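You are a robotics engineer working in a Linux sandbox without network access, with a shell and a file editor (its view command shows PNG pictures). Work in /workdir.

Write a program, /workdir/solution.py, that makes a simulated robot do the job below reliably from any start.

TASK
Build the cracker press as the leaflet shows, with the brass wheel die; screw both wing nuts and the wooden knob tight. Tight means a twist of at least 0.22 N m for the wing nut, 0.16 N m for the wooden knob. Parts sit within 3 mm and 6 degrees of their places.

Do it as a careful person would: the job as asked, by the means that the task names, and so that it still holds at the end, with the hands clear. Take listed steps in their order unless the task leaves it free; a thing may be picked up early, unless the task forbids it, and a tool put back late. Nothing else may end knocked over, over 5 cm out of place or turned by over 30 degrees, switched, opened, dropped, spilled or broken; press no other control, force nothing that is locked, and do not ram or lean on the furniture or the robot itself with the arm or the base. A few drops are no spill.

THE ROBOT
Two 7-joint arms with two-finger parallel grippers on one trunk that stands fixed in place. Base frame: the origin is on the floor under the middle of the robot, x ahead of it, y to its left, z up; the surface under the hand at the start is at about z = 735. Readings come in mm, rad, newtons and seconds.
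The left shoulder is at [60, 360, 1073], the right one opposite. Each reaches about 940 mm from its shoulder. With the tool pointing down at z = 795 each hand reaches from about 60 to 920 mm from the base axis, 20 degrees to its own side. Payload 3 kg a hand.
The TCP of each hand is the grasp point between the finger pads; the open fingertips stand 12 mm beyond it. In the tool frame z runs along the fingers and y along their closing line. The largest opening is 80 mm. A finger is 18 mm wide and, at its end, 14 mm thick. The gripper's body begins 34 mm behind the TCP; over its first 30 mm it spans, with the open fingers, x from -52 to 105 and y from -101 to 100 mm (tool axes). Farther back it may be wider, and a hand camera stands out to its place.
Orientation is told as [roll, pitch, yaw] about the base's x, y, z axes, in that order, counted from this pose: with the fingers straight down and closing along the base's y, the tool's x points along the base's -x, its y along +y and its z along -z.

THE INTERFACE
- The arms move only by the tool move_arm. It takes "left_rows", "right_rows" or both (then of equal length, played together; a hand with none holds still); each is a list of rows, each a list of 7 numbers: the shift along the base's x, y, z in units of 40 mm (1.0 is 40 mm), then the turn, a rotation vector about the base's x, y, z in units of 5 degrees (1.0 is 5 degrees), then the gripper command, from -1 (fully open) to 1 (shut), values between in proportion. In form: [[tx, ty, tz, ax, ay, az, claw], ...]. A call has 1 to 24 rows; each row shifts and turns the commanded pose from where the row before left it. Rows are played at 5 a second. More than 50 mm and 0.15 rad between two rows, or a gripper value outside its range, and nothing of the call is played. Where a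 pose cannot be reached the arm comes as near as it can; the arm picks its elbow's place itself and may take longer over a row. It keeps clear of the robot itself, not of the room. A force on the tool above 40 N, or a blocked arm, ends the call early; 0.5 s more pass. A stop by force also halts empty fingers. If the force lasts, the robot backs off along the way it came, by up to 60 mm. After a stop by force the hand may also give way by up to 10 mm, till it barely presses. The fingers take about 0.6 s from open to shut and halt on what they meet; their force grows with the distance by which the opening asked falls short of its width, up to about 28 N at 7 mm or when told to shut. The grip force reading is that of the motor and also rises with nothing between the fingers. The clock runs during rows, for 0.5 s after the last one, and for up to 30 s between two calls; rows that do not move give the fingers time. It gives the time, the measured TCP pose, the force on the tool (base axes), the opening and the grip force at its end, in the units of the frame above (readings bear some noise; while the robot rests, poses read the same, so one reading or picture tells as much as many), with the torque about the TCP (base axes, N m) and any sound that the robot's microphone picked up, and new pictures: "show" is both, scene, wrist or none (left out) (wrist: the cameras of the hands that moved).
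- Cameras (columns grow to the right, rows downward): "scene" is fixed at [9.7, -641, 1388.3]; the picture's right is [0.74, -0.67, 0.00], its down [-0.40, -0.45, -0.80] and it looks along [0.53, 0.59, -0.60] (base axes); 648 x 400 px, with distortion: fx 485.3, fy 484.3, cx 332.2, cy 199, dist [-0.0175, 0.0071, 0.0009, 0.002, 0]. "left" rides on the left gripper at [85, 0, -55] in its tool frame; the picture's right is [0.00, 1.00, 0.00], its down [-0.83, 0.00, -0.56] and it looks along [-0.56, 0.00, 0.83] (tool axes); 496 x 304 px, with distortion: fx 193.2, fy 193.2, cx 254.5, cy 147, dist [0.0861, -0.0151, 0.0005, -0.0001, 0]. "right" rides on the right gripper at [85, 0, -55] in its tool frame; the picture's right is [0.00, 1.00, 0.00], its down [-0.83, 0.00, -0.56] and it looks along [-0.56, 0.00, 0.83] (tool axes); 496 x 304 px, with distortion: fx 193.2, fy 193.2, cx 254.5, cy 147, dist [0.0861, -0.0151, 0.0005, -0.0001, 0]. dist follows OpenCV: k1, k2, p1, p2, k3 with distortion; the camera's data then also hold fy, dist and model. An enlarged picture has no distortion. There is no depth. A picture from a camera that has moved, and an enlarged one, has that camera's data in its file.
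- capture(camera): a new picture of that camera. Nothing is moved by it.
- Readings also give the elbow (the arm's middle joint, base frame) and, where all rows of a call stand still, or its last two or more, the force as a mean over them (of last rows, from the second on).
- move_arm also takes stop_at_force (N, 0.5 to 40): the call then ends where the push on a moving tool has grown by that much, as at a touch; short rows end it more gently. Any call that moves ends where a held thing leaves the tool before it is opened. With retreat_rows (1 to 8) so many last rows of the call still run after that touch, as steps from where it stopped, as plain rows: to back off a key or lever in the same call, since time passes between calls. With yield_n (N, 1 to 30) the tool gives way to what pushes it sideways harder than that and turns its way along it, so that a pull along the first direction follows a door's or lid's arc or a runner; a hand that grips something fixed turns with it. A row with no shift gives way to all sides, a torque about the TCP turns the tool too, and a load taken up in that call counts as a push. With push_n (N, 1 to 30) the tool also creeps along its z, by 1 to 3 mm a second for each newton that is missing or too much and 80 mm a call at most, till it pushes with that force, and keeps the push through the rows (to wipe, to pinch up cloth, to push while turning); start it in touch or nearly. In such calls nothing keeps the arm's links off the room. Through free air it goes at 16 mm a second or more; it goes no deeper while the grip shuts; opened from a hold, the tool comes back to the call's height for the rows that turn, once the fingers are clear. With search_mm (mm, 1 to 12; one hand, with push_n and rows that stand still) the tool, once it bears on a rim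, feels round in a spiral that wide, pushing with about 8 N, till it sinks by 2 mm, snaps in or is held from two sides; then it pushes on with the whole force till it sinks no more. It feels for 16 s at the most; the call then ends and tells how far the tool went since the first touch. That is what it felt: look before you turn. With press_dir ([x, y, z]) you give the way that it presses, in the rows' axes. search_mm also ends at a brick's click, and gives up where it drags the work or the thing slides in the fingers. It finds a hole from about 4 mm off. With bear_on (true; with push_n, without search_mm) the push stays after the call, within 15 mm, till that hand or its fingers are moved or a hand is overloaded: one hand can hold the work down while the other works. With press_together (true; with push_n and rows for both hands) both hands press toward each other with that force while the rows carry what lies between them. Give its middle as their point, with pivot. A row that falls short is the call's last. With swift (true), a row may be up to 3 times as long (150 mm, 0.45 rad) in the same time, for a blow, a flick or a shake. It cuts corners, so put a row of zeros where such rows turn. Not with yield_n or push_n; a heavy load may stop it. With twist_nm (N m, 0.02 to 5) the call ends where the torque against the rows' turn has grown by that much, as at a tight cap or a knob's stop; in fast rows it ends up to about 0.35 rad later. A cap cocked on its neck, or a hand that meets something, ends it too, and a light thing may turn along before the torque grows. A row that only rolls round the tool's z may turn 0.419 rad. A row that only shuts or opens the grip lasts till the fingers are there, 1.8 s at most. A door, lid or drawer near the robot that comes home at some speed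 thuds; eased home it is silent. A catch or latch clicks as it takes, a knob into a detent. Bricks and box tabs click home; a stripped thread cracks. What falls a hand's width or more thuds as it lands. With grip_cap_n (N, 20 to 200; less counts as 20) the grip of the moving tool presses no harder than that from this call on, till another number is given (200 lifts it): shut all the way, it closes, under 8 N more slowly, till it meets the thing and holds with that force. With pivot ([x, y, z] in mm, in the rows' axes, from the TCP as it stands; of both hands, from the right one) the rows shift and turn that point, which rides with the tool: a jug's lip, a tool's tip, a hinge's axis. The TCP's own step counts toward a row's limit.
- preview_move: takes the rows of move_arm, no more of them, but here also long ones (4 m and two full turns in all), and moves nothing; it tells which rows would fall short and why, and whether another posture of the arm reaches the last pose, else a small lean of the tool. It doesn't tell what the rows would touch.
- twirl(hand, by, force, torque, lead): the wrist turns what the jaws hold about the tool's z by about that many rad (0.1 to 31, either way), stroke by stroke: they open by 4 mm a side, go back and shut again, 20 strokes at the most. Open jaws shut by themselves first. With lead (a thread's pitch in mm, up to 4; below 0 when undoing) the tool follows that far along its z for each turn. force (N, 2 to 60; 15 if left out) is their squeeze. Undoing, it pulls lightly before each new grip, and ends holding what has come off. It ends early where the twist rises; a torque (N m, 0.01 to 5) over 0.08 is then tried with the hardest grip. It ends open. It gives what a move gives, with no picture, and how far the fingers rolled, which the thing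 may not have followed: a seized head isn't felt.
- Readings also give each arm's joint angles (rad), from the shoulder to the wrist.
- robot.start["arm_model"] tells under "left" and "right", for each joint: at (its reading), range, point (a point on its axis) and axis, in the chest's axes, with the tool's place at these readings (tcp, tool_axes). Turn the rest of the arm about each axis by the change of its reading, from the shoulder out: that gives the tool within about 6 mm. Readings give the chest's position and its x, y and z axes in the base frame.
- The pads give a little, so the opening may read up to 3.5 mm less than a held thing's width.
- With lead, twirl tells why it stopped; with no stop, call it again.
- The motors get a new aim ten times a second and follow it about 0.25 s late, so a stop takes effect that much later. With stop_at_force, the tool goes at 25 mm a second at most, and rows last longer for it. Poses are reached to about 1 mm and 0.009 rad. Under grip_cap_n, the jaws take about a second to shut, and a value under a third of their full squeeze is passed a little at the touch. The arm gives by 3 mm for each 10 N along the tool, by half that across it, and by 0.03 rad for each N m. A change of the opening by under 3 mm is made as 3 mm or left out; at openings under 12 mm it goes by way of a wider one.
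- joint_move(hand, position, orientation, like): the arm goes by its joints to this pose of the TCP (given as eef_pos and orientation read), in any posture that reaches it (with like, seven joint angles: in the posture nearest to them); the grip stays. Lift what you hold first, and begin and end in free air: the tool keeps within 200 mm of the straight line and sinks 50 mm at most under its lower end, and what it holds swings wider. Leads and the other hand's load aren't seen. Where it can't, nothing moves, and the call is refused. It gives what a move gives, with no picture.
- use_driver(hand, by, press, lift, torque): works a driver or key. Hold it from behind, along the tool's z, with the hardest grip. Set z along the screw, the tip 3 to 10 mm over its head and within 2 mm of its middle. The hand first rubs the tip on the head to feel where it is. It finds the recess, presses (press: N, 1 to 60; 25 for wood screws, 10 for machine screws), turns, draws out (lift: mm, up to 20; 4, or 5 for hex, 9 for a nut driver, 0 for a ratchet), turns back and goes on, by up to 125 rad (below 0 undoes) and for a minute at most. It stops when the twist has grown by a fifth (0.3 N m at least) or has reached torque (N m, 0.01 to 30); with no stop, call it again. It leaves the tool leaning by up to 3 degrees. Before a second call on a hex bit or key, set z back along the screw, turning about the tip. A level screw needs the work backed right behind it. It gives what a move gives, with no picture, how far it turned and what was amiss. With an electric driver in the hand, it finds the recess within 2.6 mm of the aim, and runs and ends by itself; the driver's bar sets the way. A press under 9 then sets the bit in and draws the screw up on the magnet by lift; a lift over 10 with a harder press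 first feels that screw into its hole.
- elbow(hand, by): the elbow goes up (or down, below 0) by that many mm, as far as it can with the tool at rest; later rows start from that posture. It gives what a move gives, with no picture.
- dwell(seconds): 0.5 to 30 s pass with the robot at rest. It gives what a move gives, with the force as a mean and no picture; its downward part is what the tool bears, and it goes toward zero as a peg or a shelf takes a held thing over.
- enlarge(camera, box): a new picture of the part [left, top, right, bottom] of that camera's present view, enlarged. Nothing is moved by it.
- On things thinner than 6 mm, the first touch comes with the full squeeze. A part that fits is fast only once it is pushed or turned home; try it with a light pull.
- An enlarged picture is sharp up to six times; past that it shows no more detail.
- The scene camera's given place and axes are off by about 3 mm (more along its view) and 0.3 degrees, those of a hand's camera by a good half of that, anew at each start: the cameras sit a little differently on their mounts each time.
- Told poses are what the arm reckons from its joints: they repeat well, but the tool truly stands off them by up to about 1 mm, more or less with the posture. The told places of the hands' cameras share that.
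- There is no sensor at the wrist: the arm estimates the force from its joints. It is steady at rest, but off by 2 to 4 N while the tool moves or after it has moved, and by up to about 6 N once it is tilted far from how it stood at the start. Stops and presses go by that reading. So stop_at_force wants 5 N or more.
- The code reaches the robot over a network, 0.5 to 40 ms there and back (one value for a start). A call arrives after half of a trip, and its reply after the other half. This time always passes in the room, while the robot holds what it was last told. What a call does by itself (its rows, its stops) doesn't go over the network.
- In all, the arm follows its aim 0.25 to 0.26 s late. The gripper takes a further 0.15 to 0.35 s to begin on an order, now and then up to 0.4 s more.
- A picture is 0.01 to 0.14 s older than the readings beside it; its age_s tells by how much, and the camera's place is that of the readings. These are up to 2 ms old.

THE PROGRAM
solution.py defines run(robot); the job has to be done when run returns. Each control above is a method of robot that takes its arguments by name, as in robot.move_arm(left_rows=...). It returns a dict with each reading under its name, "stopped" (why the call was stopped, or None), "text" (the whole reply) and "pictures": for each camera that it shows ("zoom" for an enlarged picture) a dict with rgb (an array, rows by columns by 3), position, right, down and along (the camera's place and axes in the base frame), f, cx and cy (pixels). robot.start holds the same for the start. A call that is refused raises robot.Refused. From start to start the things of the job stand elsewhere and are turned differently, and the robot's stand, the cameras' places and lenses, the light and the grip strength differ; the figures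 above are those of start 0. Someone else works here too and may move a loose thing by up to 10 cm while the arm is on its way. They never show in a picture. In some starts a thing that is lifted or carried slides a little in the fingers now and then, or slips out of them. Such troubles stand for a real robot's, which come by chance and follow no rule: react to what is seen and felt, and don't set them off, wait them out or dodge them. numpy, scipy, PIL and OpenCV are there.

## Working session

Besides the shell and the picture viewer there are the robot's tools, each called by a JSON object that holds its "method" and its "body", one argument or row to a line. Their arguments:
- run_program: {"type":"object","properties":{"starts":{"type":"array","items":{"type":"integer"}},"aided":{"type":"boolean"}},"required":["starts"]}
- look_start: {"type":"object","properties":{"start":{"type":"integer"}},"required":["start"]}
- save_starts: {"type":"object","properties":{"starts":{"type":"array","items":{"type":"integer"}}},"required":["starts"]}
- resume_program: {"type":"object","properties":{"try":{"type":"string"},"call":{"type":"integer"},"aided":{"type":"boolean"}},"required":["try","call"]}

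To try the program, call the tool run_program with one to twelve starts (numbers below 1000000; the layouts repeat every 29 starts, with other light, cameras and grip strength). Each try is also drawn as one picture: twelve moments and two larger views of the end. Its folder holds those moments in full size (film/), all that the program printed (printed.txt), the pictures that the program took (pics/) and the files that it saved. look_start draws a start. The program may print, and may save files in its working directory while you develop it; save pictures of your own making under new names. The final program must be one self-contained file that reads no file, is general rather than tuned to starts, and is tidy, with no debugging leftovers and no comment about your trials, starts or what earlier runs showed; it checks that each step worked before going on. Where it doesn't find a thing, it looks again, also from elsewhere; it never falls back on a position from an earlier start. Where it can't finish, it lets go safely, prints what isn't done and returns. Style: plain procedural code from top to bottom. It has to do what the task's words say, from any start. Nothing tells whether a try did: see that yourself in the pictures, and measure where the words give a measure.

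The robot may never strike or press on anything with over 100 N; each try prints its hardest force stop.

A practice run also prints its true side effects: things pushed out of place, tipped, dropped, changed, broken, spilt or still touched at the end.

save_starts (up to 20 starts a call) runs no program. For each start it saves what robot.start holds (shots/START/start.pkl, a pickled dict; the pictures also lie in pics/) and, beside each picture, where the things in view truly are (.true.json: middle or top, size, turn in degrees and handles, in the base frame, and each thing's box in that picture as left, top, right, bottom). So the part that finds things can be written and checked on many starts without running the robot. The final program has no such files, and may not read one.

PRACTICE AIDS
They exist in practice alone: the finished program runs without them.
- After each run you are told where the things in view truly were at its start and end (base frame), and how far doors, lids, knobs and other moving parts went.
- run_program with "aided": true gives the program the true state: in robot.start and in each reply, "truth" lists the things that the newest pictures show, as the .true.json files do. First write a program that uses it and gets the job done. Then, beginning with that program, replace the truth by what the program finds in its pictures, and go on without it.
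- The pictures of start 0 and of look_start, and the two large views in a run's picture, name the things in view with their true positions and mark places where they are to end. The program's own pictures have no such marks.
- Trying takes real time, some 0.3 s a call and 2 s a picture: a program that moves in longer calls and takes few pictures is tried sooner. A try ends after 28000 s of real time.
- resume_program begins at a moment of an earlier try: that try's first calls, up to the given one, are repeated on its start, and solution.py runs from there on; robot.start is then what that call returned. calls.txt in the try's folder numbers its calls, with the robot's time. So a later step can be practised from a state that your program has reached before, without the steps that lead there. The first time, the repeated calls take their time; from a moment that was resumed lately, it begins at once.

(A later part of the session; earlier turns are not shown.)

```bash
cd /workdir/runs && for d in 028_start5 028_start12; do echo == $d; grep -B3 -A40 "PRINT" $d/log.txt | grep -v "fit#" | cut -c1-150 | awk '/PRINT/{n=0} {n++; if(n<12) print}' ; done | head -70; grep -h "look_at_seat" 028*/log.txt | awk '{print $(NF-2)}' | tr '\n' ' '
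```

```text
== 028_start5
[256 377s]    mv r 4 (608.7 -325.9 756.0 y-54.8 t22.3) w50.0 F [-1.   0.7  1.8] Mz-0.06 q7 119 {'stop_at_force': 7.0}  
[257 378s]    mv r 1 (608.8 -325.8 756.4 y-54.8 t22.3) w35.3 F [-0.7  0.5  2.5] Mz-0.06 q7 119   
[258 380s]    mv r 4 (608.1 -326.2 785.8 y-54.8 t22.3) w16.1 F [-1.2  1.1 -1.6] Mz-0.20 q7 115 {'stop_at_force': 25}  
[258 380s] PRINT nut: the nut slipped out of the fingers
[259 381s]    mv r 1 (608.1 -326.1 785.8 y-54.8 t22.3) w28.1 F [-1.1  1.3 -1.2] Mz-0.20 q7 115   
[260 383s]    mv r 6 (608.3 -326.4 826.0 y-54.8 t22.3) w28.1 F [-0.4  0.3 -0.5] Mz-0.32 q7 109   
[261 385s]    mv r 11 (602.3 -297.1 1020.6 y-72.2 t15.0) w80.0 F [-0.6  0.1  0.9] Mz-0.05 q7 67   
[263 388s]    mv r 12 (574.4 -337.6 1020.1 y2.7 t15.2) w80.0 F [ 1.   1.2 -1.2] Mz-0.13 q7 1   
[265 392s]    mv r 12 (605.7 -374.3 1020.5 y77.5 t15.0) w80.0 F [ 0.3  1.4 -1.2] Mz-0.10 q7 -64   
[266 392s] find nut (616.9 -360.0 749.4 h-9.4 t90.8) s0.60
[266 392s] find_anyhow -> ('(616.9 -360.0 749.4 h-9.4 t90.8)', np.float64(0.5953844686854847)) cpu 2.0
[266 392s] plan_put right -> (np.float64(5.7), '(614.6 -315.0 745.0 h-30.0 t14.0)') cpu 0.1
[266 392s] plan_shift -> ('right', '(0.0 7.3 12.5 y90.0 t64.0)', 37) cpu 0.7
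[267 397s]    mv r 8 (614.6 -372.3 915.9 y80.3 t26.7) w50.0 F [ 0.5 -0.5 -1.8] Mz0.08 q7 -111   
== 028_start12
[132 253s] plan_put left -> (np.float64(8.7), '(692.1 152.7 735.0 h30.0 t0.0)') cpu 4.0
[133 259s]    mv l 12 (631.2 241.5 926.4 y12.6 t23.9) w0.8 F [0.6 2.2 1.1] Mz0.18 q7 19  STOP the held thing left the tool; the commanded pose is now 
[133 259s] PRINT dish: the dish slipped out of the fingers
[134 260s]    mv l 1 (631.2 241.8 926.5 y12.6 t23.8) w12.8 F [0.7 2.3 2.5] Mz0.21 q7 19   
[135 262s]    mv l 6 (630.8 241.8 966.4 y12.6 t23.8) w12.8 F [0.2 1.8 0.7] Mz-0.03 q7 19   
[136 266s]    mv l 16 (628.1 281.2 1019.5 y-87.0 t15.2) w80.0 F [ 0.4  0.8 -1. ] Mz-0.10 q7 -65   
[138 270s]    mv l 13 (591.7 248.8 1020.3 y-11.6 t14.9) w80.0 F [-0.2  0.7  1.8] Mz-0.05 q7 1   
[140 272s]    mv l 12 (613.0 204.7 1020.3 y63.5 t15.1) w80.0 F [0.8 2.7 0. ] Mz0.09 q7 67   
[141 272s] find dish (588.0 302.8 741.0 h-0.0 t0.0) s0.56
[141 272s] find_anyhow -> ('(588.0 302.8 741.0 h-0.0 t0.0)', np.float64(0.5565876403046955)) cpu 2.7
[141 272s] plan_put left -> (np.float64(8.7), '(692.1 152.7 735.0 h30.0 t0.0)') cpu 3.4
[141 272s] plan_shift -> ('left', '(0.0 0.0 24.0 y-0.0 t24.0)', 57) cpu 4.5
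[142 283s]    mv l 11 (587.7 302.1 915.2 y-0.0 t23.9) w70.0 F [0.7 1.6 2.1] Mz0.16 q7 5   
[244 457s] PRINT die: the die slipped out of the fingers
[245 458s]    mv r 1 (688.5 -198.0 794.5 y-10.3 t0.2) w44.8 F [-0.7 -0.3 -0.8] Mz0.00 q7 32   
[246 460s]    mv r 6 (688.4 -197.9 834.5 y-10.3 t0.2) w44.8 F [-0.2 -1.4 -0.7] Mz0.00 q7 31   
[247 463s]    mv r 12 (668.6 -162.9 1020.3 y-60.4 t14.8) w79.6 F [-0.1 -0.5  0. ] Mz0.01 q7 70   
[249 466s]    mv r 12 (649.6 -207.8 1019.5 y14.3 t15.2) w79.6 F [ 0.3 -0.3  1.3] Mz-0.02 q7 4   
[251 469s]    mv r 13 (688.4 -237.4 1020.4 y89.4 t14.9) w79.6 F [-2.5 -0.8  0.4] Mz0.17 q7 -63   
[252 469s] find die (689.4 -198.4 742.2 h0.0 t0.0) s0.70
[252 469s] find_anyhow -> ('(689.4 -198.4 742.2 h0.0 t0.0)', np.float64(0.7021020156913931)) cpu 1.3
[253 475s]    mv r 16 (689.6 -198.4 913.1 y-10.2 t0.2) w60.8 F [ 0.1 -0.5  0.6] Mz0.09 q7 29   
[254 475s] find knob (847.7 -253.6 741.0 h0.0 t0.0) s0.29
[254 475s] find barrel (910.9 -144.5 741.1 h-0.0 t0.0) s0.19
np.float64(0.91)) np.float64(0.87)) np.float64(0.83)) np.float64(0.74)) np.float64(0.64)) np.float64(0.77)) np.float64(0.48)) np.float64(0.78)) np.float64(0.78)) np.float64(0.85)) np.float64(0.35)) np.float64(0.59)) np.float64(0.85)) np.float64(0.83)) np.float64(0.88)) np.float64(0.88)) np.float64(0.73)) np.float64(0.73)) np.float64(0.62)) np.float64(0.79)) np.float64(0.5)) np.float64(0.9)) np.float64(0.82)) np.float64(0.94)) np.float64(0.68)) np.float64(0.65)) np.float64(0.86)) np.float64(0.86)) np.float64(0.89)) np.float64(0.89)) np.float64(0.88)) np.float64(0.84)) np.float64(0.61)) np.float64(0.67)) np.float64(0.51)) np.float64(0.87)) np.float64(0.82)) np.float64(0.93)) np.float64(0.68)) np.float64(0.66)) np.float64(0.84)) np.float64(0.87)) np.float64(0.92)) np.float64(0.91)) np.float64(0.92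)) np.float64(0.85)) np.float64(0.6)) np.float64(0.77)) np.float64(0.55)) np.float64(0.83)) np.float64(0.86)) np.float64(0.92)) np.float64(0.71)) np.float64(0.55)) np.float64(0.84)) np.float64(0.88)) 
```

View /workdir/runs/028_start12/film.png

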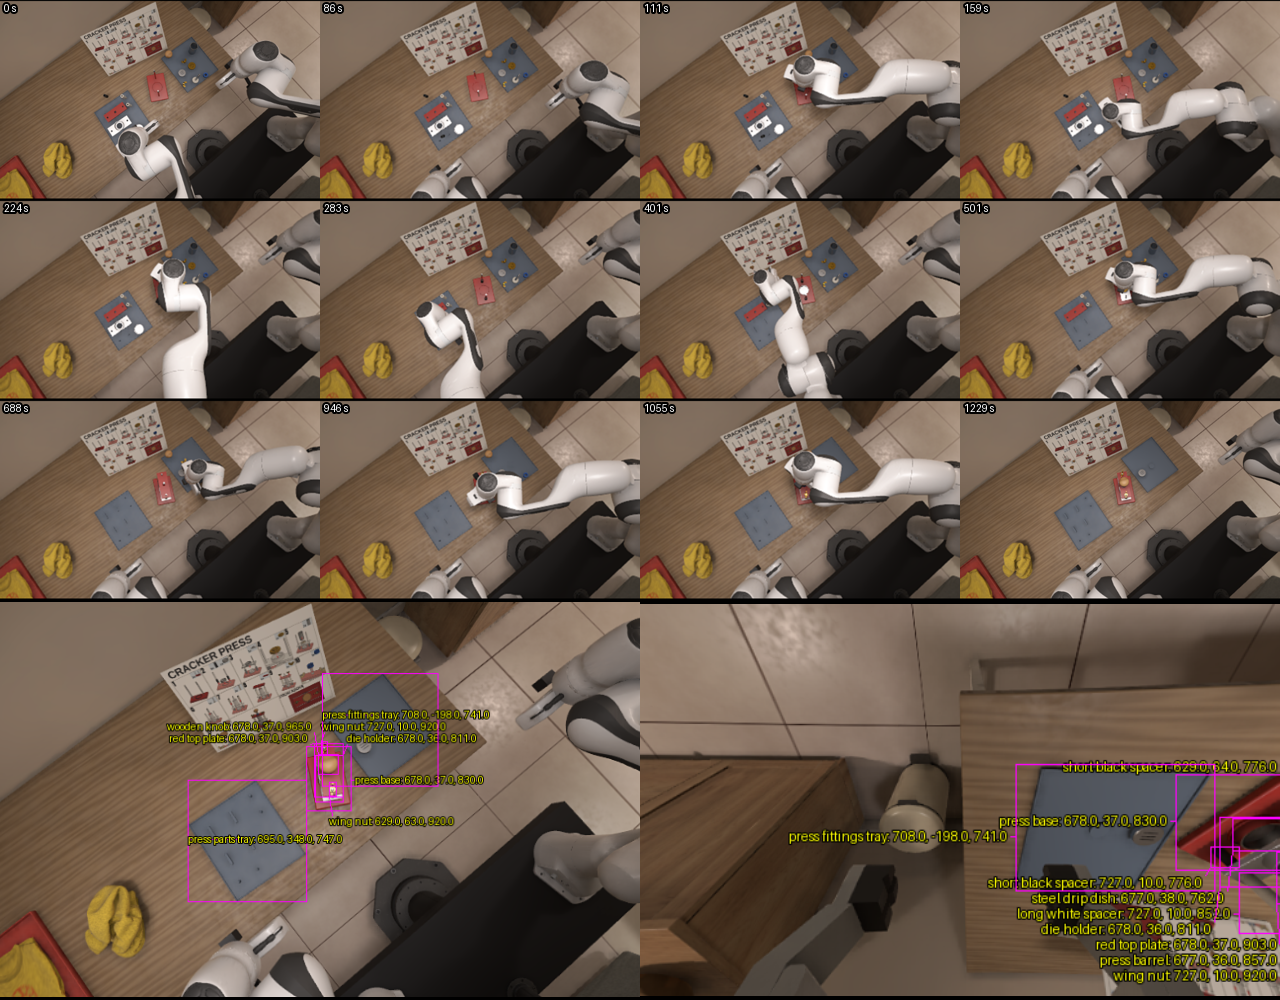

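```bash
cd /workdir/runs && awk -F'[][ ]' '($2>=124&&$2<=133)||($2>=238&&$2<=244)||($2>=253&&$2<=262)' 028_start12/log.txt | grep -v "fit#.* \(base\|nut\|ring\|top plate\|white\|holder\|plunger\)" | cut -c1-165 | awk '/fit#/{k=$4; if(k==p){last=$0; next} if(last)print last; last=""; p=k; print; next} {if(last)print last; last=""; p=""; print}' | head -70
```

```text
[124 245s]    mv l 13 (589.8 303.3 915.1 y0.0 t24.2) w69.6 F [0.5 1.5 1. ] Mz0.12 q7 5   
[125 245s] fit#143 dish [45] (586.6 306.0 743.5 h0.0 t0.0) moved [-3.   2.9  2.6] s0.59 err [-2.4 -0.   2.5] yaw 39 tilt 0
[125 245s] fit#144 dish [45] (587.0 306.2 741.1 h0.0 t0.0) moved [0.5 0.3 0.1] s0.60 err [-2.   0.2  0.1] yaw 39 tilt 0
[126 247s]    mv l 9 (587.5 305.7 796.8 y-0.1 t24.2) w69.6 F [-0.5  1.6  3.2] Mz-0.10 q7 5   
[127 247s] fit#148 dish [45, 46] (587.7 305.8 740.6 h0.0 t0.0) moved [ 0.6 -0.4 -0.4] s0.73 err [-1.3 -0.2 -0.4] yaw 39 tilt 0
[127 247s] fit#151 dish [46] (587.7 305.8 740.7 h0.0 t0.0) moved [-0.1 -0.  -0.3] s0.92 err [-1.3 -0.2 -0.3] yaw 39 tilt 0
[128 248s]    mv l 3 (587.9 306.0 777.2 y-0.1 t24.2) w69.6 F [-0.4  1.8  1.5] Mz0.06 q7 5   
[129 249s]    mv l 3 (587.6 306.1 765.1 y-0.1 t24.2) w69.6 F [-1.5  2.   2.1] Mz-0.04 q7 5 {'stop_at_force': 7.0}  
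[130 251s]    mv l 1 (587.6 306.1 765.2 y-0.1 t23.9) w55.2 F [-0.6  2.2  1.5] Mz0.06 q7 5   
[131 253s]    mv l 4 (587.3 306.1 794.3 y-0.1 t23.9) w55.2 F [ 0.3  1.7 -1. ] Mz-0.04 q7 5 {'stop_at_force': 25}  
[132 253s] fit#152 dish [47] (587.3 306.1 769.5 h-0.1 t0.3) moved [-0.2 -0.1  0.4] s0.86 err [-0.7  0.1 -0.5] yaw 38 tilt 0
[132 253s] plan_put left -> (np.float64(8.7), '(692.1 152.7 735.0 h30.0 t0.0)') cpu 4.0
[133 259s]    mv l 12 (631.2 241.5 926.4 y12.6 t23.9) w0.8 F [0.6 2.2 1.1] Mz0.18 q7 19  STOP the held thing left the tool; the commanded pose is now the measured o 
[133 259s] PRINT dish: the dish slipped out of the fingers
[238 448s] fit#274 die [81] (690.1 -198.4 742.0 h0.0 t0.0) moved [ 1.6 -0.6 -1.3] s0.90 err [ 2.1 -1.4 -5. ] yaw -93 tilt 0
[238 448s] fit#275 barrel [81] (766.5 -267.6 738.5 h-0.0 t0.0) moved [ 1.3 -1.8 -2.5] s0.46 err [ 2.5 -2.6 -2.5] yaw -5 tilt 0
[238 448s] fit#276 barrel [81] (765.1 -267.0 741.0 h-0.0 t0.0) moved [-1.4  0.7 -0. ] s0.42 err [ 1.1 -2.  -0. ] yaw -5 tilt 0
[238 448s] find barrel (918.1 -129.2 740.2 h-0.0 t0.0) s0.28
[239 452s]    mv r 9 (687.7 -199.0 791.5 y-9.8 t0.2) w60.8 F [-1.1  1.1  0. ] Mz0.07 q7 31   
[240 452s] fit#289 die [81, 82] (687.9 -197.3 746.7 h-0.0 t0.0) moved [-0.6  0.5  3.3] s0.72 err [-0.1 -0.3 -0.3] yaw -93 tilt 0
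[240 452s] fit#290 die [82] (687.8 -197.2 746.8 h-0.0 t0.0) moved [-0.2  0.1  0.2] s0.82 err [-0.2 -0.2 -0.2] yaw -93 tilt 0
[241 453s]    mv r 3 (687.9 -197.8 771.7 y-9.8 t0.2) w60.8 F [-0.6  0.8  0.1] Mz0.06 q7 32   
[242 454s]    mv r 2 (687.8 -197.6 764.4 y-10.3 t0.2) w60.8 F [-1.  -0.1 -0.2] Mz-0.02 q7 32 {'stop_at_force': 7.0}  
[243 456s]    mv r 1 (687.7 -197.4 764.4 y-10.3 t0.3) w46.0 F [-0.8 -0.5 -0.8] Mz-0.03 q7 32   
[244 457s]    mv r 4 (688.4 -197.9 794.4 y-10.3 t0.2) w32.8 F [-0.8 -0.3 -0.9] Mz0.00 q7 32 {'stop_at_force': 25} STOP the held thing left the tool; the commanded po
[244 457s] PRINT die: the die slipped out of the fingers
[253 475s]    mv r 16 (689.6 -198.4 913.1 y-10.2 t0.2) w60.8 F [ 0.1 -0.5  0.6] Mz0.09 q7 29   
[254 475s] fit#294 die [86] (690.1 -199.1 741.3 h0.0 t0.0) moved [ 0.7 -0.6 -1. ] s0.88 err [ 2.1 -1.1 -5.7] yaw -91 tilt 0
[254 475s] fit#295 knob [86] (833.4 -130.0 741.6 h0.0 t0.0) moved [ 0.2 -0.9  0.7] s0.21 err [-2.6 -1.  -0.4] yaw 95 tilt 0
[254 475s] find knob (847.7 -253.6 741.0 h0.0 t0.0) s0.29
[254 475s] fit#296 barrel [86] (765.7 -267.4 739.1 h-0.0 t0.0) moved [ 0.5 -1.5 -1.9] s0.41 err [ 1.7 -2.4 -1.9] yaw -5 tilt 0
[254 475s] fit#297 barrel [86] (767.8 -268.3 741.0 h-0.0 t0.0) moved [ 2.2 -0.9 -0. ] s0.39 err [ 3.8 -3.3 -0. ] yaw -5 tilt 0
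[254 475s] find barrel (910.9 -144.5 741.1 h-0.0 t0.0) s0.19
[255 479s]    mv r 9 (690.1 -198.2 790.2 y-10.1 t0.2) w60.8 F [-0.2 -0.7 -0.5] Mz0.10 q7 30   
[256 479s] fit#317 die [86, 87] (688.4 -198.0 746.9 h-0.0 t0.0) moved [-1.1  0.4  4.6] s0.73 err [ 0.4  0.  -0.1] yaw -91 tilt 0
[256 479s] fit#318 die [87] (688.2 -197.9 747.0 h-0.0 t0.0) moved [-0.1  0.1  0.1] s0.81 err [0.2 0.1 0. ] yaw -91 tilt 0
[257 480s]    mv r 3 (688.0 -197.3 770.5 y-10.1 t0.2) w60.8 F [-0.7 -0.7  1.1] Mz0.02 q7 31   
[258 481s]    mv r 2 (688.7 -198.1 764.1 y-10.1 t0.2) w60.8 F [-0.9  0.3  0.4] Mz0.10 q7 30 {'stop_at_force': 7.0}  
[259 483s]    mv r 1 (688.5 -197.9 764.3 y-10.1 t0.4) w46.0 F [-0.2 -0.6  0.5] Mz0.14 q7 31   
[260 485s]    mv r 4 (687.9 -198.4 793.9 y-10.1 t0.3) w46.0 F [-0.6  1.  -1.8] Mz0.00 q7 30 {'stop_at_force': 25}  
[261 488s]    mv r 14 (702.7 62.9 959.6 y42.7 t0.3) w46.0 F [-0.3 -0.2 -2.1] Mz0.07 q7 -2   
```

{"method": "run_program", "body": {
  "starts": [2,7,8,9,10,11,13,14],
  "aided": true
}}

```text
start 2: the program ran to its end; ended at 1025 s after 639 calls; force stops 0; side effects: none; picture: runs/029_start2/film.png
truly, at the start (base frame, mm): press base middle [701.0, -72.0, 830.0], turned 168.0 degrees; steel drip dish middle [623.0, 99.0, 750.0], turned -88.0 degrees; short black spacer middle [581.0, 284.0, 764.0], turned -13.0 degrees; long white spacer middle [753.0, 93.0, 786.0], turned -88.0 degrees; short black spacer middle [774.0, 217.0, 764.0], turned 104.0 degrees; long white spacer middle [813.0, 95.0, 786.0], turned -88.0 degrees; die holder middle [684.0, 211.0, 761.0], turned -88.0 degrees; red top plate middle [879.0, 213.0, 747.0], turned -51.0 degrees; brass wheel die middle [661.0, -375.0, 752.0], turned -82.0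 degrees; press barrel middle [730.0, -305.0, 781.0], turned -178.0 degrees; plunger middle [724.0, -396.0, 811.0], turned 108.0 degrees; blue stop ring middle [595.0, -461.0, 748.0], turned -82.0 degrees; wing nut middle [546.0, -226.0, 743.0], turned 115.0 degrees; wing nut middle [583.0, -382.0, 751.0], turned -82.0 degrees; wooden knob middle [708.0, -477.0, 761.0], turned 96.0 degrees; steel ribbon die middle [649.0, -298.0, 752.0], turned -82.0 degrees
truly, at the end (base frame, mm): press base middle [646.0, -51.0, 830.0], turned 167.0 degrees; steel drip dish middle [644.0, -50.0, 762.0], turned 0.0 degrees; short black spacer middle [701.0, -63.0, 776.0], turned -37.0 degrees; long white spacer middle [700.0, -63.0, 852.0], turned -120.0 degrees; short black spacer middle [591.0, -40.0, 776.0], turned 78.0 degrees; long white spacer middle [591.0, -39.0, 852.0], turned -121.0 degrees; die holder middle [646.0, -51.0, 811.0], turned -13.0 degrees; red top plate middle [645.0, -50.0, 903.0], turned -13.0 degrees; press barrel middle [646.0, -50.0, 857.0], turned 164.0 degrees; plunger middle [645.0, -50.0, 887.0], turned 169.0 degrees; blue stop ring middle [645.0, -51.0, 916.0], turned -64.0 degrees; wing nut middle [591.0, -39.0, 920.0], turned -52.0 degrees; wing nut middle [700.0, -63.0, 920.0], turned -57.0 degrees; wooden knob middle [645.0, -50.0, 965.0], turned -135.0 degrees; steel ribbon die middle [649.0, -298.0, 752.0], turned -82.0 degrees; press fittings tray middle [681.0, -372.0, 741.0], turned -82.0 degrees
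white spacer: the left hand was stopped: the pose is out of its reach
white spacer: the left hand was stopped: the pose is out of its reach
nut: the nut is not where it was

start 7: the program ran to its end; ended at 1039 s after 628 calls; force stops 1, the hardest at 40 N; side effects: none; picture: runs/029_start7/film.png
truly, at the start (base frame, mm): press base middle [678.0, -113.0, 830.0], turned 59.0 degrees; steel drip dish middle [570.0, 115.0, 750.0], turned -90.0 degrees; short black spacer middle [501.0, 187.0, 758.0], turned 34.0 degrees; long white spacer middle [700.0, 105.0, 786.0], turned -90.0 degrees; short black spacer middle [637.0, 134.0, 764.0], turned 65.0 degrees; long white spacer middle [760.0, 105.0, 786.0], turned -90.0 degrees; die holder middle [654.0, 233.0, 759.0], turned -47.0 degrees; red top plate middle [842.0, 193.0, 747.0], turned -13.0 degrees; brass wheel die middle [586.0, -386.0, 752.0], turned -102.0 degrees; press barrel middle [651.0, -474.0, 781.0], turned -156.0 degrees; plunger middle [728.0, -340.0, 811.0], turned 126.0 degrees; blue stop ring middle [523.0, -451.0, 748.0], turned -176.0 degrees; wing nut middle [500.0, -308.0, 749.0], turned -85.0 degrees; wing nut middle [514.0, -391.0, 749.0], turned -79.0 degrees; wooden knob middle [579.0, -465.0, 761.0], turned -102.0 degrees; press parts tray middle [655.0, 190.0, 747.0], turned -90.0 degrees
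truly, at the end (base frame, mm): press base middle [677.0, -112.0, 830.0], turned 60.0 degrees; steel drip dish middle [678.0, -113.0, 762.0], turned -56.0 degrees; short black spacer middle [649.0, -161.0, 776.0], turned 2.0 degrees; long white spacer middle [649.0, -161.0, 852.0], turned -165.0 degrees; short black spacer middle [705.0, -64.0, 776.0], turned 31.0 degrees; long white spacer middle [705.0, -64.0, 852.0], turned -109.0 degrees; die holder middle [678.0, -112.0, 811.0], turned -120.0 degrees; red top plate middle [678.0, -113.0, 903.0], turned 60.0 degrees; press barrel middle [678.0, -113.0, 857.0], turned -96.0 degrees; plunger middle [678.0, -113.0, 887.0], turned 149.0 degrees; blue stop ring middle [678.0, -114.0, 916.0], turned -141.0 degrees; wing nut middle [649.0, -160.0, 920.0], turned -67.0 degrees; wing nut middle [706.0, -64.0, 920.0], turned -57.0 degrees; wooden knob middle [585.0, -51.0, 754.0], turned -14.0 degrees; press fittings tray middle [606.0, -391.0, 741.0], turned -102.0 degrees; steel ribbon die middle [603.0, -310.0, 752.0], turned -102.0 degrees
white spacer: the left hand was stopped: the pose is out of its reach
white spacer: the left hand was stopped: the pose is out of its reach
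nut: the nut slipped out of the fingers
knob: the knob sits badly in the fingers
knob: the knob slipped out of the fingers
knob: there is no way to take the knob
knob: there is no way to take the knob
knob: there is no way to take the knob
knob: there is no way to take the knob
knob: there is no way to take the knob
knob: there is no way to take the knob
knob: there is no way to take the knob
NOT DONE 13

start 8: the program ran to its end; ended at 447 s after 295 calls; force stops 0; side effects: none; picture: runs/029_start8/film.png
truly, at the start (base frame, mm): press base middle [677.0, 8.0, 830.0], turned -103.0 degrees; steel drip dish middle [626.0, 199.0, 750.0], turned -91.0 degrees; short black spacer middle [730.0, 424.0, 758.0], turned 5.0 degrees; long white spacer middle [755.0, 187.0, 786.0], turned -91.0 degrees; short black spacer middle [685.0, 202.0, 764.0], turned 19.0 degrees; long white spacer middle [815.0, 186.0, 786.0], turned -91.0 degrees; die holder middle [692.0, 308.0, 761.0], turned -91.0 degrees; red top plate middle [800.0, 281.0, 755.0], turned -55.0 degrees; brass wheel die middle [667.0, -252.0, 752.0], turned -84.0 degrees; press barrel middle [758.0, -167.0, 781.0], turned -84.0 degrees; plunger middle [738.0, -278.0, 811.0], turned -95.0 degrees; blue stop ring middle [627.0, -328.0, 748.0], turned 99.0 degrees; wing nut middle [557.0, -202.0, 749.0], turned 121.0 degrees; wing nut middle [565.0, -294.0, 749.0], turned -109.0 degrees; wooden knob middle [725.0, -352.0, 761.0], turned -24.0 degrees; steel ribbon die middle [659.0, -174.0, 752.0], turned -84.0 degrees
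truly, at the end (base frame, mm): press base middle [677.0, 8.0, 830.0], turned -103.0 degrees; steel drip dish middle [677.0, 10.0, 762.0], turned -34.0 degrees; short black spacer middle [664.0, -46.0, 776.0], turned -34.0 degrees; long white spacer middle [664.0, -46.0, 852.0], turned -109.0 degrees; short black spacer middle [690.0, 62.0, 776.0], turned 9.0 degrees; long white spacer middle [690.0, 63.0, 852.0], turned -99.0 degrees; die holder middle [677.0, 8.0, 811.0], turned -103.0 degrees; red top plate middle [677.0, 8.0, 903.0], turned -103.0 degrees; press barrel middle [676.0, 8.0, 857.0], turned -97.0 degrees; plunger middle [677.0, 8.0, 887.0], turned -102.0 degrees; blue stop ring middle [627.0, -328.0, 748.0], turned 99.0 degrees; wing nut middle [602.0, -269.0, 751.0], turned 119.0 degrees; wing nut middle [565.0, -293.0, 750.0], turned -109.0 degrees; wooden knob middle [725.0, -352.0, 761.0], turned -24.0 degrees; press fittings tray middle [687.0, -249.0, 741.0], turned -84.0 degrees; press parts tray middle [712.0, 273.0, 747.0], turned -91.0 degrees
nut: there is no way to take the nut
nut: there is no way to take the nut
nut: there is no way to take the nut
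nut: there is no way to take the nut
nut: there is no way to take the nut
nut: there is no way to take the nut
nut: there is no way to take the nut
nut: there is no way to take the nut
nut: there is no way to take the nut
NOT DONE 10

start 9: the program ran to its end; ended at 849 s after 543 calls; force stops 0; side effects: none; picture: runs/029_start9/film.png
truly, at the start (base frame, mm): press base middle [476.0, 73.0, 830.0], turned -65.0 degrees; steel drip dish middle [457.0, 268.0, 750.0], turned -58.0 degrees; short black spacer middle [427.0, 389.0, 764.0], turned 158.0 degrees; long white spacer middle [602.0, 239.0, 786.0], turned -88.0 degrees; short black spacer middle [553.0, 254.0, 764.0], turned -37.0 degrees; long white spacer middle [662.0, 241.0, 786.0], turned -88.0 degrees; die holder middle [570.0, 367.0, 761.0], turned 126.0 degrees; red top plate middle [725.0, 366.0, 747.0], turned -109.0 degrees; brass wheel die middle [514.0, -228.0, 752.0], turned -87.0 degrees; press barrel middle [610.0, -148.0, 781.0], turned -87.0 degrees; plunger middle [603.0, -263.0, 811.0], turned -171.0 degrees; blue stop ring middle [428.0, -338.0, 748.0], turned 96.0 degrees; wing nut middle [432.0, -154.0, 751.0], turned -87.0 degrees; wing nut middle [436.0, -227.0, 751.0], turned -87.0 degrees; wooden knob middle [526.0, -335.0, 761.0], turned 86.0 degrees; press parts tray middle [554.0, 322.0, 747.0], turned -88.0 degrees
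truly, at the end (base frame, mm): press base middle [476.0, 71.0, 830.0], turned -66.0 degrees; steel drip dish middle [477.0, 71.0, 762.0], turned -133.0 degrees; long white spacer middle [499.0, 21.0, 852.0], turned -119.0 degrees; short black spacer middle [453.0, 123.0, 776.0], turned 58.0 degrees; long white spacer middle [453.0, 123.0, 852.0], turned -134.0 degrees; die holder middle [476.0, 71.0, 811.0], turned 114.0 degrees; red top plate middle [476.0, 72.0, 903.0], turned -66.0 degrees; press barrel middle [476.0, 72.0, 857.0], turned -67.0 degrees; plunger middle [476.0, 72.0, 887.0], turned -153.0 degrees; blue stop ring middle [476.0, 72.0, 916.0], turned 134.0 degrees; wing nut middle [499.0, 20.0, 920.0], turned -47.0 degrees; wing nut middle [453.0, 122.0, 920.0], turned -32.0 degrees; wooden knob middle [476.0, 72.0, 965.0], turned -140.0 degrees; press parts tray middle [554.0, 322.0, 747.0], turned -88.0 degrees; press fittings tray middle [534.0, -227.0, 741.0], turned -87.0 degrees; steel ribbon die middle [510.0, -150.0, 752.0], turned -87.0 degrees
ring: the plunger is not to be seen

start 10: the program ran to its end; ended at 890 s after 560 calls; force stops 0; side effects: none; picture: runs/029_start10/film.png
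truly, at the start (base frame, mm): press base middle [623.0, -6.0, 830.0], turned -137.0 degrees; steel drip dish middle [520.0, 165.0, 750.0], turned -90.0 degrees; short black spacer middle [479.0, 230.0, 764.0], turned -131.0 degrees; long white spacer middle [650.0, 155.0, 786.0], turned -90.0 degrees; short black spacer middle [756.0, 139.0, 758.0], turned 64.0 degrees; long white spacer middle [710.0, 155.0, 786.0], turned -90.0 degrees; die holder middle [585.0, 275.0, 761.0], turned -90.0 degrees; red top plate middle [727.0, 263.0, 752.0], turned -27.0 degrees; brass wheel die middle [555.0, -288.0, 752.0], turned -73.0 degrees; press barrel middle [642.0, -178.0, 781.0], turned 171.0 degrees; plunger middle [648.0, -335.0, 811.0], turned 44.0 degrees; blue stop ring middle [536.0, -404.0, 748.0], turned 164.0 degrees; wing nut middle [457.0, -236.0, 751.0], turned -73.0 degrees; wing nut middle [465.0, -287.0, 749.0], turned -17.0 degrees; wooden knob middle [587.0, -360.0, 761.0], turned -73.0 degrees; press fittings tray middle [574.0, -283.0, 741.0], turned -73.0 degrees
truly, at the end (base frame, mm): press base middle [622.0, -6.0, 830.0], turned -137.0 degrees; steel drip dish middle [623.0, -7.0, 762.0], turned -67.0 degrees; short black spacer middle [582.0, -45.0, 776.0], turned -156.0 degrees; long white spacer middle [582.0, -45.0, 852.0], turned -123.0 degrees; long white spacer middle [664.0, 32.0, 852.0], turned -117.0 degrees; die holder middle [622.0, -7.0, 811.0], turned -137.0 degrees; red top plate middle [622.0, -7.0, 903.0], turned -136.0 degrees; press barrel middle [622.0, -7.0, 857.0], turned -170.0 degrees; plunger middle [621.0, -7.0, 887.0], turned 45.0 degrees; blue stop ring middle [622.0, -7.0, 916.0], turned 143.0 degrees;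 wing nut middle [582.0, -45.0, 920.0], turned -48.0 degrees; wing nut middle [663.0, 32.0, 920.0], turned 131.0 degrees; wooden knob middle [621.0, -7.0, 965.0], turned 47.0 degrees; press fittings tray middle [574.0, -283.0, 741.0], turned -73.0 degrees; steel ribbon die middle [532.0, -214.0, 752.0], turned -73.0 degrees; press parts tray middle [605.0, 240.0, 747.0], turned -90.0 degrees

start 11: the program ran to its end; ended at 1330 s after 785 calls; force stops 0; side effects: none; picture: runs/029_start11/film.png
truly, at the start (base frame, mm): press base middle [730.0, 2.0, 830.0], turned -160.0 degrees; steel drip dish middle [615.0, 187.0, 750.0], turned -84.0 degrees; short black spacer middle [576.0, 365.0, 764.0], turned 83.0 degrees; long white spacer middle [746.0, 190.0, 786.0], turned -84.0 degrees; short black spacer middle [676.0, 197.0, 764.0], turned -139.0 degrees; long white spacer middle [805.0, 195.0, 786.0], turned -84.0 degrees; die holder middle [669.0, 303.0, 761.0], turned -84.0 degrees; red top plate middle [842.0, 307.0, 750.0], turned 176.0 degrees; brass wheel die middle [634.0, -311.0, 752.0], turned -74.0 degrees; press barrel middle [710.0, -212.0, 781.0], turned -74.0 degrees; plunger middle [732.0, -289.0, 811.0], turned -74.0 degrees; blue stop ring middle [578.0, -320.0, 748.0], turned -144.0 degrees; wing nut middle [551.0, -278.0, 749.0], turned 22.0 degrees; wing nut middle [752.0, -367.0, 749.0], turned -26.0 degrees; wooden knob middle [628.0, -388.0, 761.0], turned -122.0 degrees; steel ribbon die middle [613.0, -236.0, 752.0], turned -74.0 degrees
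truly, at the end (base frame, mm): press base middle [681.0, -8.0, 830.0], turned -159.0 degrees; steel drip dish middle [681.0, -8.0, 762.0], turned -89.0 degrees; short black spacer middle [629.0, -29.0, 776.0], turned 50.0 degrees; long white spacer middle [628.0, -28.0, 852.0], turned -138.0 degrees; short black spacer middle [733.0, 12.0, 776.0], turned -163.0 degrees; long white spacer middle [733.0, 11.0, 852.0], turned -144.0 degrees; die holder middle [681.0, -9.0, 811.0], turned -159.0 degrees; red top plate middle [680.0, -8.0, 903.0], turned 21.0 degrees; press barrel middle [680.0, -8.0, 857.0], turned -66.0 degrees; plunger middle [680.0, -8.0, 887.0], turned 24.0 degrees; blue stop ring middle [680.0, -8.0, 916.0], turned -118.0 degrees; wing nut middle [733.0, 11.0, 920.0], turned -53.0 degrees; wing nut middle [628.0, -28.0, 920.0], turned 124.0 degrees; wooden knob middle [680.0, -8.0, 965.0], turned 4.0 degrees; press fittings tray middle [654.0, -306.0, 741.0], turned -74.0 degrees; steel ribbon die middle [613.0, -236.0, 752.0], turned -74.0 degrees
white spacer: the left hand was stopped: the pose is out of its reach
nut: the nut slipped out of the fingers
nut: no nut is to be found
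nut: no nut is to be found
nut: no nut is to be found
nut: no nut is to be found
nut: no nut is to be found
nut: no nut is to be found
nut: no nut is to be found

start 13: the program ran to its end; ended at 930 s after 574 calls; force stops 0; side effects: none; picture: runs/029_start13/film.png
truly, at the start (base frame, mm): press base middle [532.0, -6.0, 830.0], turned -125.0 degrees; steel drip dish middle [511.0, 189.0, 750.0], turned -83.0 degrees; short black spacer middle [630.0, 371.0, 764.0], turned -72.0 degrees; long white spacer middle [641.0, 195.0, 786.0], turned -83.0 degrees; short black spacer middle [489.0, 282.0, 764.0], turned -83.0 degrees; long white spacer middle [701.0, 203.0, 786.0], turned -83.0 degrees; die holder middle [562.0, 306.0, 761.0], turned -83.0 degrees; red top plate middle [745.0, 296.0, 749.0], turned 14.0 degrees; brass wheel die middle [574.0, -261.0, 752.0], turned -92.0 degrees; press barrel middle [656.0, -177.0, 781.0], turned -148.0 degrees; plunger middle [673.0, -271.0, 811.0], turned -92.0 degrees; blue stop ring middle [662.0, -321.0, 748.0], turned 93.0 degrees; wing nut middle [473.0, -159.0, 749.0], turned -9.0 degrees; wing nut middle [470.0, -250.0, 749.0], turned 75.0 degrees; wooden knob middle [575.0, -362.0, 761.0], turned 75.0 degrees; steel ribbon die middle [577.0, -184.0, 752.0], turned -92.0 degrees
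truly, at the end (base frame, mm): press base middle [532.0, -6.0, 830.0], turned -125.0 degrees; steel drip dish middle [532.0, -6.0, 762.0], turned -58.0 degrees; short black spacer middle [564.0, 40.0, 776.0], turned -102.0 degrees; long white spacer middle [499.0, -51.0, 852.0], turned -113.0 degrees; short black spacer middle [500.0, -52.0, 776.0], turned -120.0 degrees; long white spacer middle [564.0, 40.0, 852.0], turned -103.0 degrees; die holder middle [532.0, -7.0, 811.0], turned -125.0 degrees; red top plate middle [532.0, -7.0, 903.0], turned -125.0 degrees; press barrel middle [531.0, -7.0, 857.0], turned -125.0 degrees; plunger middle [531.0, -6.0, 887.0], turned -125.0 degrees; blue stop ring middle [531.0, -6.0, 916.0], turned 124.0 degrees; wing nut middle [500.0, -52.0, 920.0], turned -47.0 degrees; wing nut middle [564.0, 40.0, 920.0], turned 145.0 degrees; wooden knob middle [531.0, -6.0, 965.0], turned -160.0 degrees; press parts tray middle [586.0, 274.0, 747.0], turned -83.0 degrees; press fittings tray middle [594.0, -262.0, 741.0], turned -92.0 degrees

start 14: the program ran to its end; ended at 956 s after 599 calls; force stops 0; side effects: none; picture: runs/029_start14/film.png
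truly, at the start (base frame, mm): press base middle [693.0, -34.0, 830.0], turned -8.0 degrees; steel drip dish middle [547.0, 192.0, 750.0], turned 32.0 degrees; short black spacer middle [460.0, 295.0, 758.0], turned -55.0 degrees; long white spacer middle [700.0, 155.0, 786.0], turned -90.0 degrees; short black spacer middle [560.0, 260.0, 764.0], turned -90.0 degrees; long white spacer middle [760.0, 155.0, 786.0], turned -90.0 degrees; die holder middle [635.0, 275.0, 761.0], turned -90.0 degrees; red top plate middle [786.0, 254.0, 751.0], turned 151.0 degrees; brass wheel die middle [618.0, -308.0, 752.0], turned -63.0 degrees; press barrel middle [677.0, -253.0, 781.0], turned -137.0 degrees; plunger middle [732.0, -332.0, 811.0], turned 91.0 degrees; blue stop ring middle [600.0, -397.0, 748.0], turned 37.0 degrees; wing nut middle [513.0, -274.0, 751.0], turned -63.0 degrees; wing nut middle [468.0, -388.0, 743.0], turned 47.0 degrees; wooden knob middle [662.0, -374.0, 761.0], turned -63.0 degrees; steel ribbon die middle [583.0, -239.0, 752.0], turned -63.0 degrees
truly, at the end (base frame, mm): press base middle [662.0, -23.0, 830.0], turned -10.0 degrees; steel drip dish middle [662.0, -22.0, 762.0], turned 2.0 degrees; short black spacer middle [717.0, -33.0, 776.0], turned -75.0 degrees; long white spacer middle [717.0, -33.0, 852.0], turned -75.0 degrees; short black spacer middle [607.0, -13.0, 776.0], turned -117.0 degrees; long white spacer middle [607.0, -13.0, 852.0], turned -79.0 degrees; die holder middle [661.0, -23.0, 811.0], turned -10.0 degrees; red top plate middle [661.0, -23.0, 903.0], turned 170.0 degrees; press barrel middle [661.0, -23.0, 857.0], turned -169.0 degrees; plunger middle [661.0, -23.0, 887.0], turned 82.0 degrees; blue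 stop ring middle [661.0, -24.0, 916.0], turned 55.0 degrees; wing nut middle [717.0, -33.0, 920.0], turned -53.0 degrees; wing nut middle [607.0, -13.0, 920.0], turned 124.0 degrees; wooden knob middle [661.0, -23.0, 965.0], turned 58.0 degrees; steel ribbon die middle [583.0, -239.0, 752.0], turned -63.0 degrees; press fittings tray middle [636.0, -299.0, 741.0], turned -63.0 degrees
barrel: the barrel is not on its seat
```

```bash
cd /workdir/dev && cat > ctx.sh <<'E'
#!/bin/sh
# ctx.sh run from to [kind]: moves and prints between two call numbers; last fit of each series of one kind
cd /workdir/runs; awk -F'[][ ]' -v a=$2 -v b=$3 '$2>=a&&$2<=b' $1*/log.txt | awk -v k="${4:-NONE}" '/fit#/{ if($0 ~ "fit#[0-9]+ " k){ s=$0; sub(/.* s0/,"0",s); s=s+0; if(last==""||s>=best){last=$0;best=s} }; next} {if(last)print last; last=""; print}' | sed 's/np.float64//g; s/{.stop_at_force.: /{/; s/F \[[^]]*\] Mz[-0-9.]* //' | cut -c1-${5:-150}
E
chmod +x ctx.sh; cd ../runs; grep -n "PRINT\|STOP the force on the tool exc\|40 N" 029_start{2,7,11}/log.txt | cut -c1-130 | uniq -f3 | head -20; cd ../dev; ./ctx.sh 029_start2 0 9999 | grep -B4 -A2 "PRINT white" | head -16
```

```text
029_start2/log.txt:390:[202 301s] PRINT white spacer: the left hand was stopped: the pose is out of its reach
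029_start2/log.txt:738:[421 654s] PRINT nut: the nut is not where it was
029_start7/log.txt:383:[237 363s] PRINT white spacer: the left hand was stopped: the pose is out of its reach
029_start7/log.txt:568:[346 546s] PRINT nut: the nut slipped out of the fingers
029_start7/log.txt:956:[589 962s] PRINT knob: the knob sits badly in the fingers
029_start7/log.txt:974:[601 986s]    mv r 1 (579.5 -68.4 770.0 y-10.0 t0.5) w42.8 F [1.  1.6 4.5] Mz-0.06 q7 48  STOP the force on
029_start7/log.txt:976:[602 988s] PRINT knob: the knob slipped out of the fingers
029_start7/log.txt:1000:[626 1022s] PRINT knob: there is no way to take the knob
029_start7/log.txt:1007:[626 1022s] PRINT NOT DONE 13
029_start11/log.txt:450:[240 365s] PRINT white spacer: the left hand was stopped: the pose is out of its reach
029_start11/log.txt:555:[304 465s] PRINT nut: the nut slipped out of the fingers
029_start11/log.txt:810:[427 677s] PRINT nut: no nut is to be found
[197 293s]    mv l 1 (754.4 92.7 828.3 y-65.0 t0.3) w16.9 q7 -47   
[198 295s]    mv l 4 (754.1 92.8 858.2 y-65.0 t0.3) w16.9 q7 -46 {25}  
[199 299s]    mv l 16 (676.7 -88.5 1060.2 y-132.1 t0.1) w16.9 q7 -94   
[202 301s]    mv l 12 (707.1 -89.5 1028.6 y-76.2 t0.2) w16.9 q7 -41   
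[202 301s] PRINT white spacer: the left hand was stopped: the pose is out of its reach
[203 304s]    mv l 10 (677.2 -87.8 1060.0 y-131.9 t0.3) w16.9 q7 -93   
[206 306s]    mv l 12 (708.2 -89.7 1027.8 y-76.2 t0.3) w16.9 q7 -41   
[206 306s] PRINT white spacer: the left hand was stopped: the pose is out of its reach
[206 306s] plan_put left -> ((6.9), '(628.8 -173.4 735.0 h0.0 t0.0)') cpu 1.5
[207 310s]    mv l 7 (628.5 -173.7 989.8 y-64.7 t0.2) w16.9 q7 -22   
```

```bash
cd /workdir/dev && ./ctx.sh 029_start7 574 626 knob 170; grep "fit#.* knob" ../runs/029_start7/log.txt | awk -F'[][ ]' '$2==589||$2==596' | cut -c1-150 | head -12
```

```text
[574 943s] look_at_seat -> ('(677.3 -114.8 909.3 h35.1 t0.0)', (0.79)) cpu 0.0
[574 943s] ==== checkpoint 12 real 1787
[575 946s]    mv r 12 (592.1 -445.2 912.6 y35.0 t0.3) w61.1 q7 -42   
[576 946s] fit#436 knob [156] (595.4 -443.3 731.4 h-0.0 t0.0) moved [ 3.8  2.  -9.6] s0.76 err [-3.6 -2.3 -9.6] yaw -78 tilt 61
[576 946s] find knob (594.1 -444.7 741.0 h-0.0 t0.0) s0.31
[577 949s]    mv r 7 (594.5 -444.5 817.7 y35.0 t0.2) w61.1 q7 -39   
[578 949s] fit#441 knob [157] (592.1 -446.4 740.9 h-0.0 t0.0) moved [-0.1 -0.1 -0.1] s0.60 err [-6.9 -5.4 -0.1] yaw -78 tilt 61
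[579 950s]    mv r 3 (592.2 -446.6 797.2 y35.0 t0.2) w61.1 q7 -38   
[580 952s]    mv r 5 (592.1 -446.7 773.0 y35.0 t0.3) w61.1 q7 -38 {7.0}  
[581 953s]    mv r 1 (592.1 -446.7 772.8 y35.0 t0.3) w46.1 q7 -38   
[582 955s]    mv r 4 (591.9 -446.6 803.2 y35.0 t0.4) w46.1 q7 -39 {25}  
[583 959s]    mv r 18 (683.2 -79.0 1008.6 y81.4 t0.3) w46.1 q7 -49   
[586 962s]    mv r 13 (645.8 -100.8 1008.6 y156.3 t0.2) w46.1 q7 -122   
[589 962s] fit#447 knob [160, 162] (637.3 -96.9 978.6 h119.2 t21.9) moved [-2.1 -0.1 -0.8] s0.84 err [ 4.8 -3.7 -0.7] yaw 44 tilt 60
[589 962s] PRINT knob: the knob sits badly in the fingers
[589 962s] plan_put right -> ((10.0), '(578.5 -67.0 735.0 h75.0 t0.0)') cpu 1.3
[590 966s]    mv r 9 (578.2 -64.4 938.6 y110.2 t21.9) w46.1 q7 -53   
[591 970s]    mv r 15 (578.2 -64.4 777.4 y110.2 t21.9) w46.1 q7 -42   
[592 971s]    mv r 7 (577.8 -64.6 772.1 y110.2 t22.3) w46.1 q7 -41 {7.0} STOP the force on the tool changed by as much as was asked; the commanded p 
[593 972s]    mv r 1 (577.8 -64.7 772.0 y110.2 t22.3) w58.1 q7 -41   
[594 974s]    mv r 6 (577.9 -64.8 812.2 y110.2 t22.3) w58.1 q7 -43   
[595 980s]    mv r 23 (578.0 -66.3 915.0 y-10.0 t0.4) w61.1 q7 44   
[596 980s] fit#448 knob [163] (582.2 -68.2 727.9 h75.0 t0.0) moved [-0.2 -3.9 -7.1] s0.30 err [ 2.2 -1.2 -7.1] yaw -2 tilt 61
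[596 980s] find knob (577.7 -64.1 735.0 h0.0 t0.0) s0.21
[597 982s]    mv r 8 (577.7 -65.9 811.3 y-9.9 t0.2) w61.1 q7 48   
[598 982s] fit#453 knob [164] (576.8 -68.8 734.9 h75.0 t0.0) moved [-0.   0.2 -0.1] s0.36 err [-3.2 -1.8 -0.1] yaw -2 tilt 61
[599 984s]    mv r 3 (576.7 -68.7 791.1 y-10.0 t0.2) w61.1 q7 48   
[600 985s]    mv r 5 (577.4 -68.6 766.7 y-9.9 t0.2) w61.1 q7 49 {7.0}  
[601 986s]    mv r 1 (579.5 -68.4 770.0 y-10.0 t0.5) w42.8 q7 48  STOP the force on the tool passed its limit at 40 N (the readings are from  
[602 988s]    mv r 4 (578.7 -68.0 797.0 y-10.0 t0.5) w0.0 q7 47 {25} STOP the held thing left the tool; the commanded pose is now the measured o 
[602 988s] PRINT knob: the knob slipped out of the fingers
[603 989s]    mv r 1 (578.6 -68.2 796.8 y-10.0 t0.9) w12.0 q7 47   
[604 991s]    mv r 6 (579.1 -68.5 836.4 y-10.0 t0.9) w12.0 q7 46   
[605 994s]    mv r 11 (547.9 -38.7 1020.2 y-45.4 t14.7) w79.7 q7 69   
[607 996s]    mv r 12 (541.0 -86.3 1020.0 y29.8 t15.1) w79.7 q7 3   
[609 1000s]    mv r 12 (585.3 -105.3 1020.0 y104.7 t15.0) w79.7 q7 -63   
[610 1000s] find knob (584.8 -61.3 735.1 h0.0 t0.0) s0.34
[610 1000s] fit#454 knob [165, 166, 167] (676.7 -116.1 943.8 h60.1 t0.0) moved [-2.4 -0.2 -1.2] s0.17 err [ 91.7 -65.1 208.8] yaw -14 tilt 60
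[610 1000s] find_anyhow -> ('(584.8 -61.3 735.1 h0.0 t0.0)', (0.33638466182705695)) cpu 3.5
[611 1005s]    mv l 6 (429.2 299.6 1039.7 y0.1 t11.9) w79.9 q7 12   
[613 1009s]    mv r 16 (430.7 -300.3 1039.9 y-0.0 t11.8) w79.7 q7 3   
[615 1011s]    mv l 6 (520.0 169.7 1039.6 y0.1 t15.0) w79.9 q7 19   
[617 1013s]    mv r 6 (520.1 -170.2 1039.8 y-0.1 t15.0) w79.7 q7 19   
[619 1015s]    mv l 8 (610.0 390.4 1039.9 y0.1 t15.1) w79.9 q7 -5   
[621 1017s]    mv r 8 (610.3 -391.1 1039.9 y0.0 t15.1) w79.7 q7 -1   
[623 1019s]    mv l 8 (719.8 219.5 1040.0 y-0.1 t12.5) w79.9 q7 7   
[625 1022s]    mv r 8 (719.6 -219.6 1039.5 y0.0 t12.2) w79.7 q7 15   
[626 1022s] find knob (588.1 -53.7 776.3 h1.7 t170.1) s0.23
[626 1022s] fit#459 knob [165, 166, 167, 168, 169, 170, 171, 172, 173, 174, 175] (675.2 -116.3 958.2 h60.1 t0.0) moved [-3.4  1.   1.2] s0.16 err [ 90.2 -65.3 223.2] yaw 
[626 1022s] find_anyhow -> ('(588.1 -53.7 776.3 h1.7 t170.1)', (0.22674142777414888)) cpu 11.8
[626 1022s] PRINT knob: there is no way to take the knob
[626 1022s] PRINT knob: there is no way to take the knob
[626 1022s] PRINT knob: there is no way to take the knob
[626 1022s] PRINT knob: there is no way to take the knob
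[626 1022s] PRINT knob: there is no way to take the knob
[626 1022s] PRINT knob: there is no way to take the knob
[626 1022s] PRINT knob: there is no way to take the knob
[626 1022s] PRINT NOT DONE 13
[626 1022s] ==== checkpoint fail real 1939
[589 962s] fit#444 knob [160, 162] (645.3 -100.7 978.1 h121.2 t4.7) moved [-0.6  0.1 -1.3] s0.34 err [ 7.7 -5.3  0. ] yaw 44 tilt 60
[589 962s] fit#445 knob [160, 162] (644.2 -100.4 978.7 h120.8 t10.6) moved [ 2.   0.2 -1.7] s0.47 err [ 8.4 -5.8  0.4] yaw 44 tilt 60
[589 962s] fit#446 knob [160, 162] (649.3 -102.4 978.1 h121.1 t7.7) moved [-0.1  0.1 -1. ] s0.10 err [ 7.9 -5.4 -0.1] yaw 44 tilt 60
[589 962s] fit#447 knob [160, 162] (637.3 -96.9 978.6 h119.2 t21.9) moved [-2.1 -0.1 -0.8] s0.84 err [ 4.8 -3.7 -0.7] yaw 44 tilt 60
[596 980s] fit#448 knob [163] (582.2 -68.2 727.9 h75.0 t0.0) moved [-0.2 -3.9 -7.1] s0.30 err [ 2.2 -1.2 -7.1] yaw -2 tilt 61
[596 980s] fit#449 knob [163] (580.1 -64.6 735.0 h75.0 t0.0) moved [ 2.9  3.  -0. ] s0.21 err [ 0.1  2.4 -0. ] yaw -2 tilt 61
```

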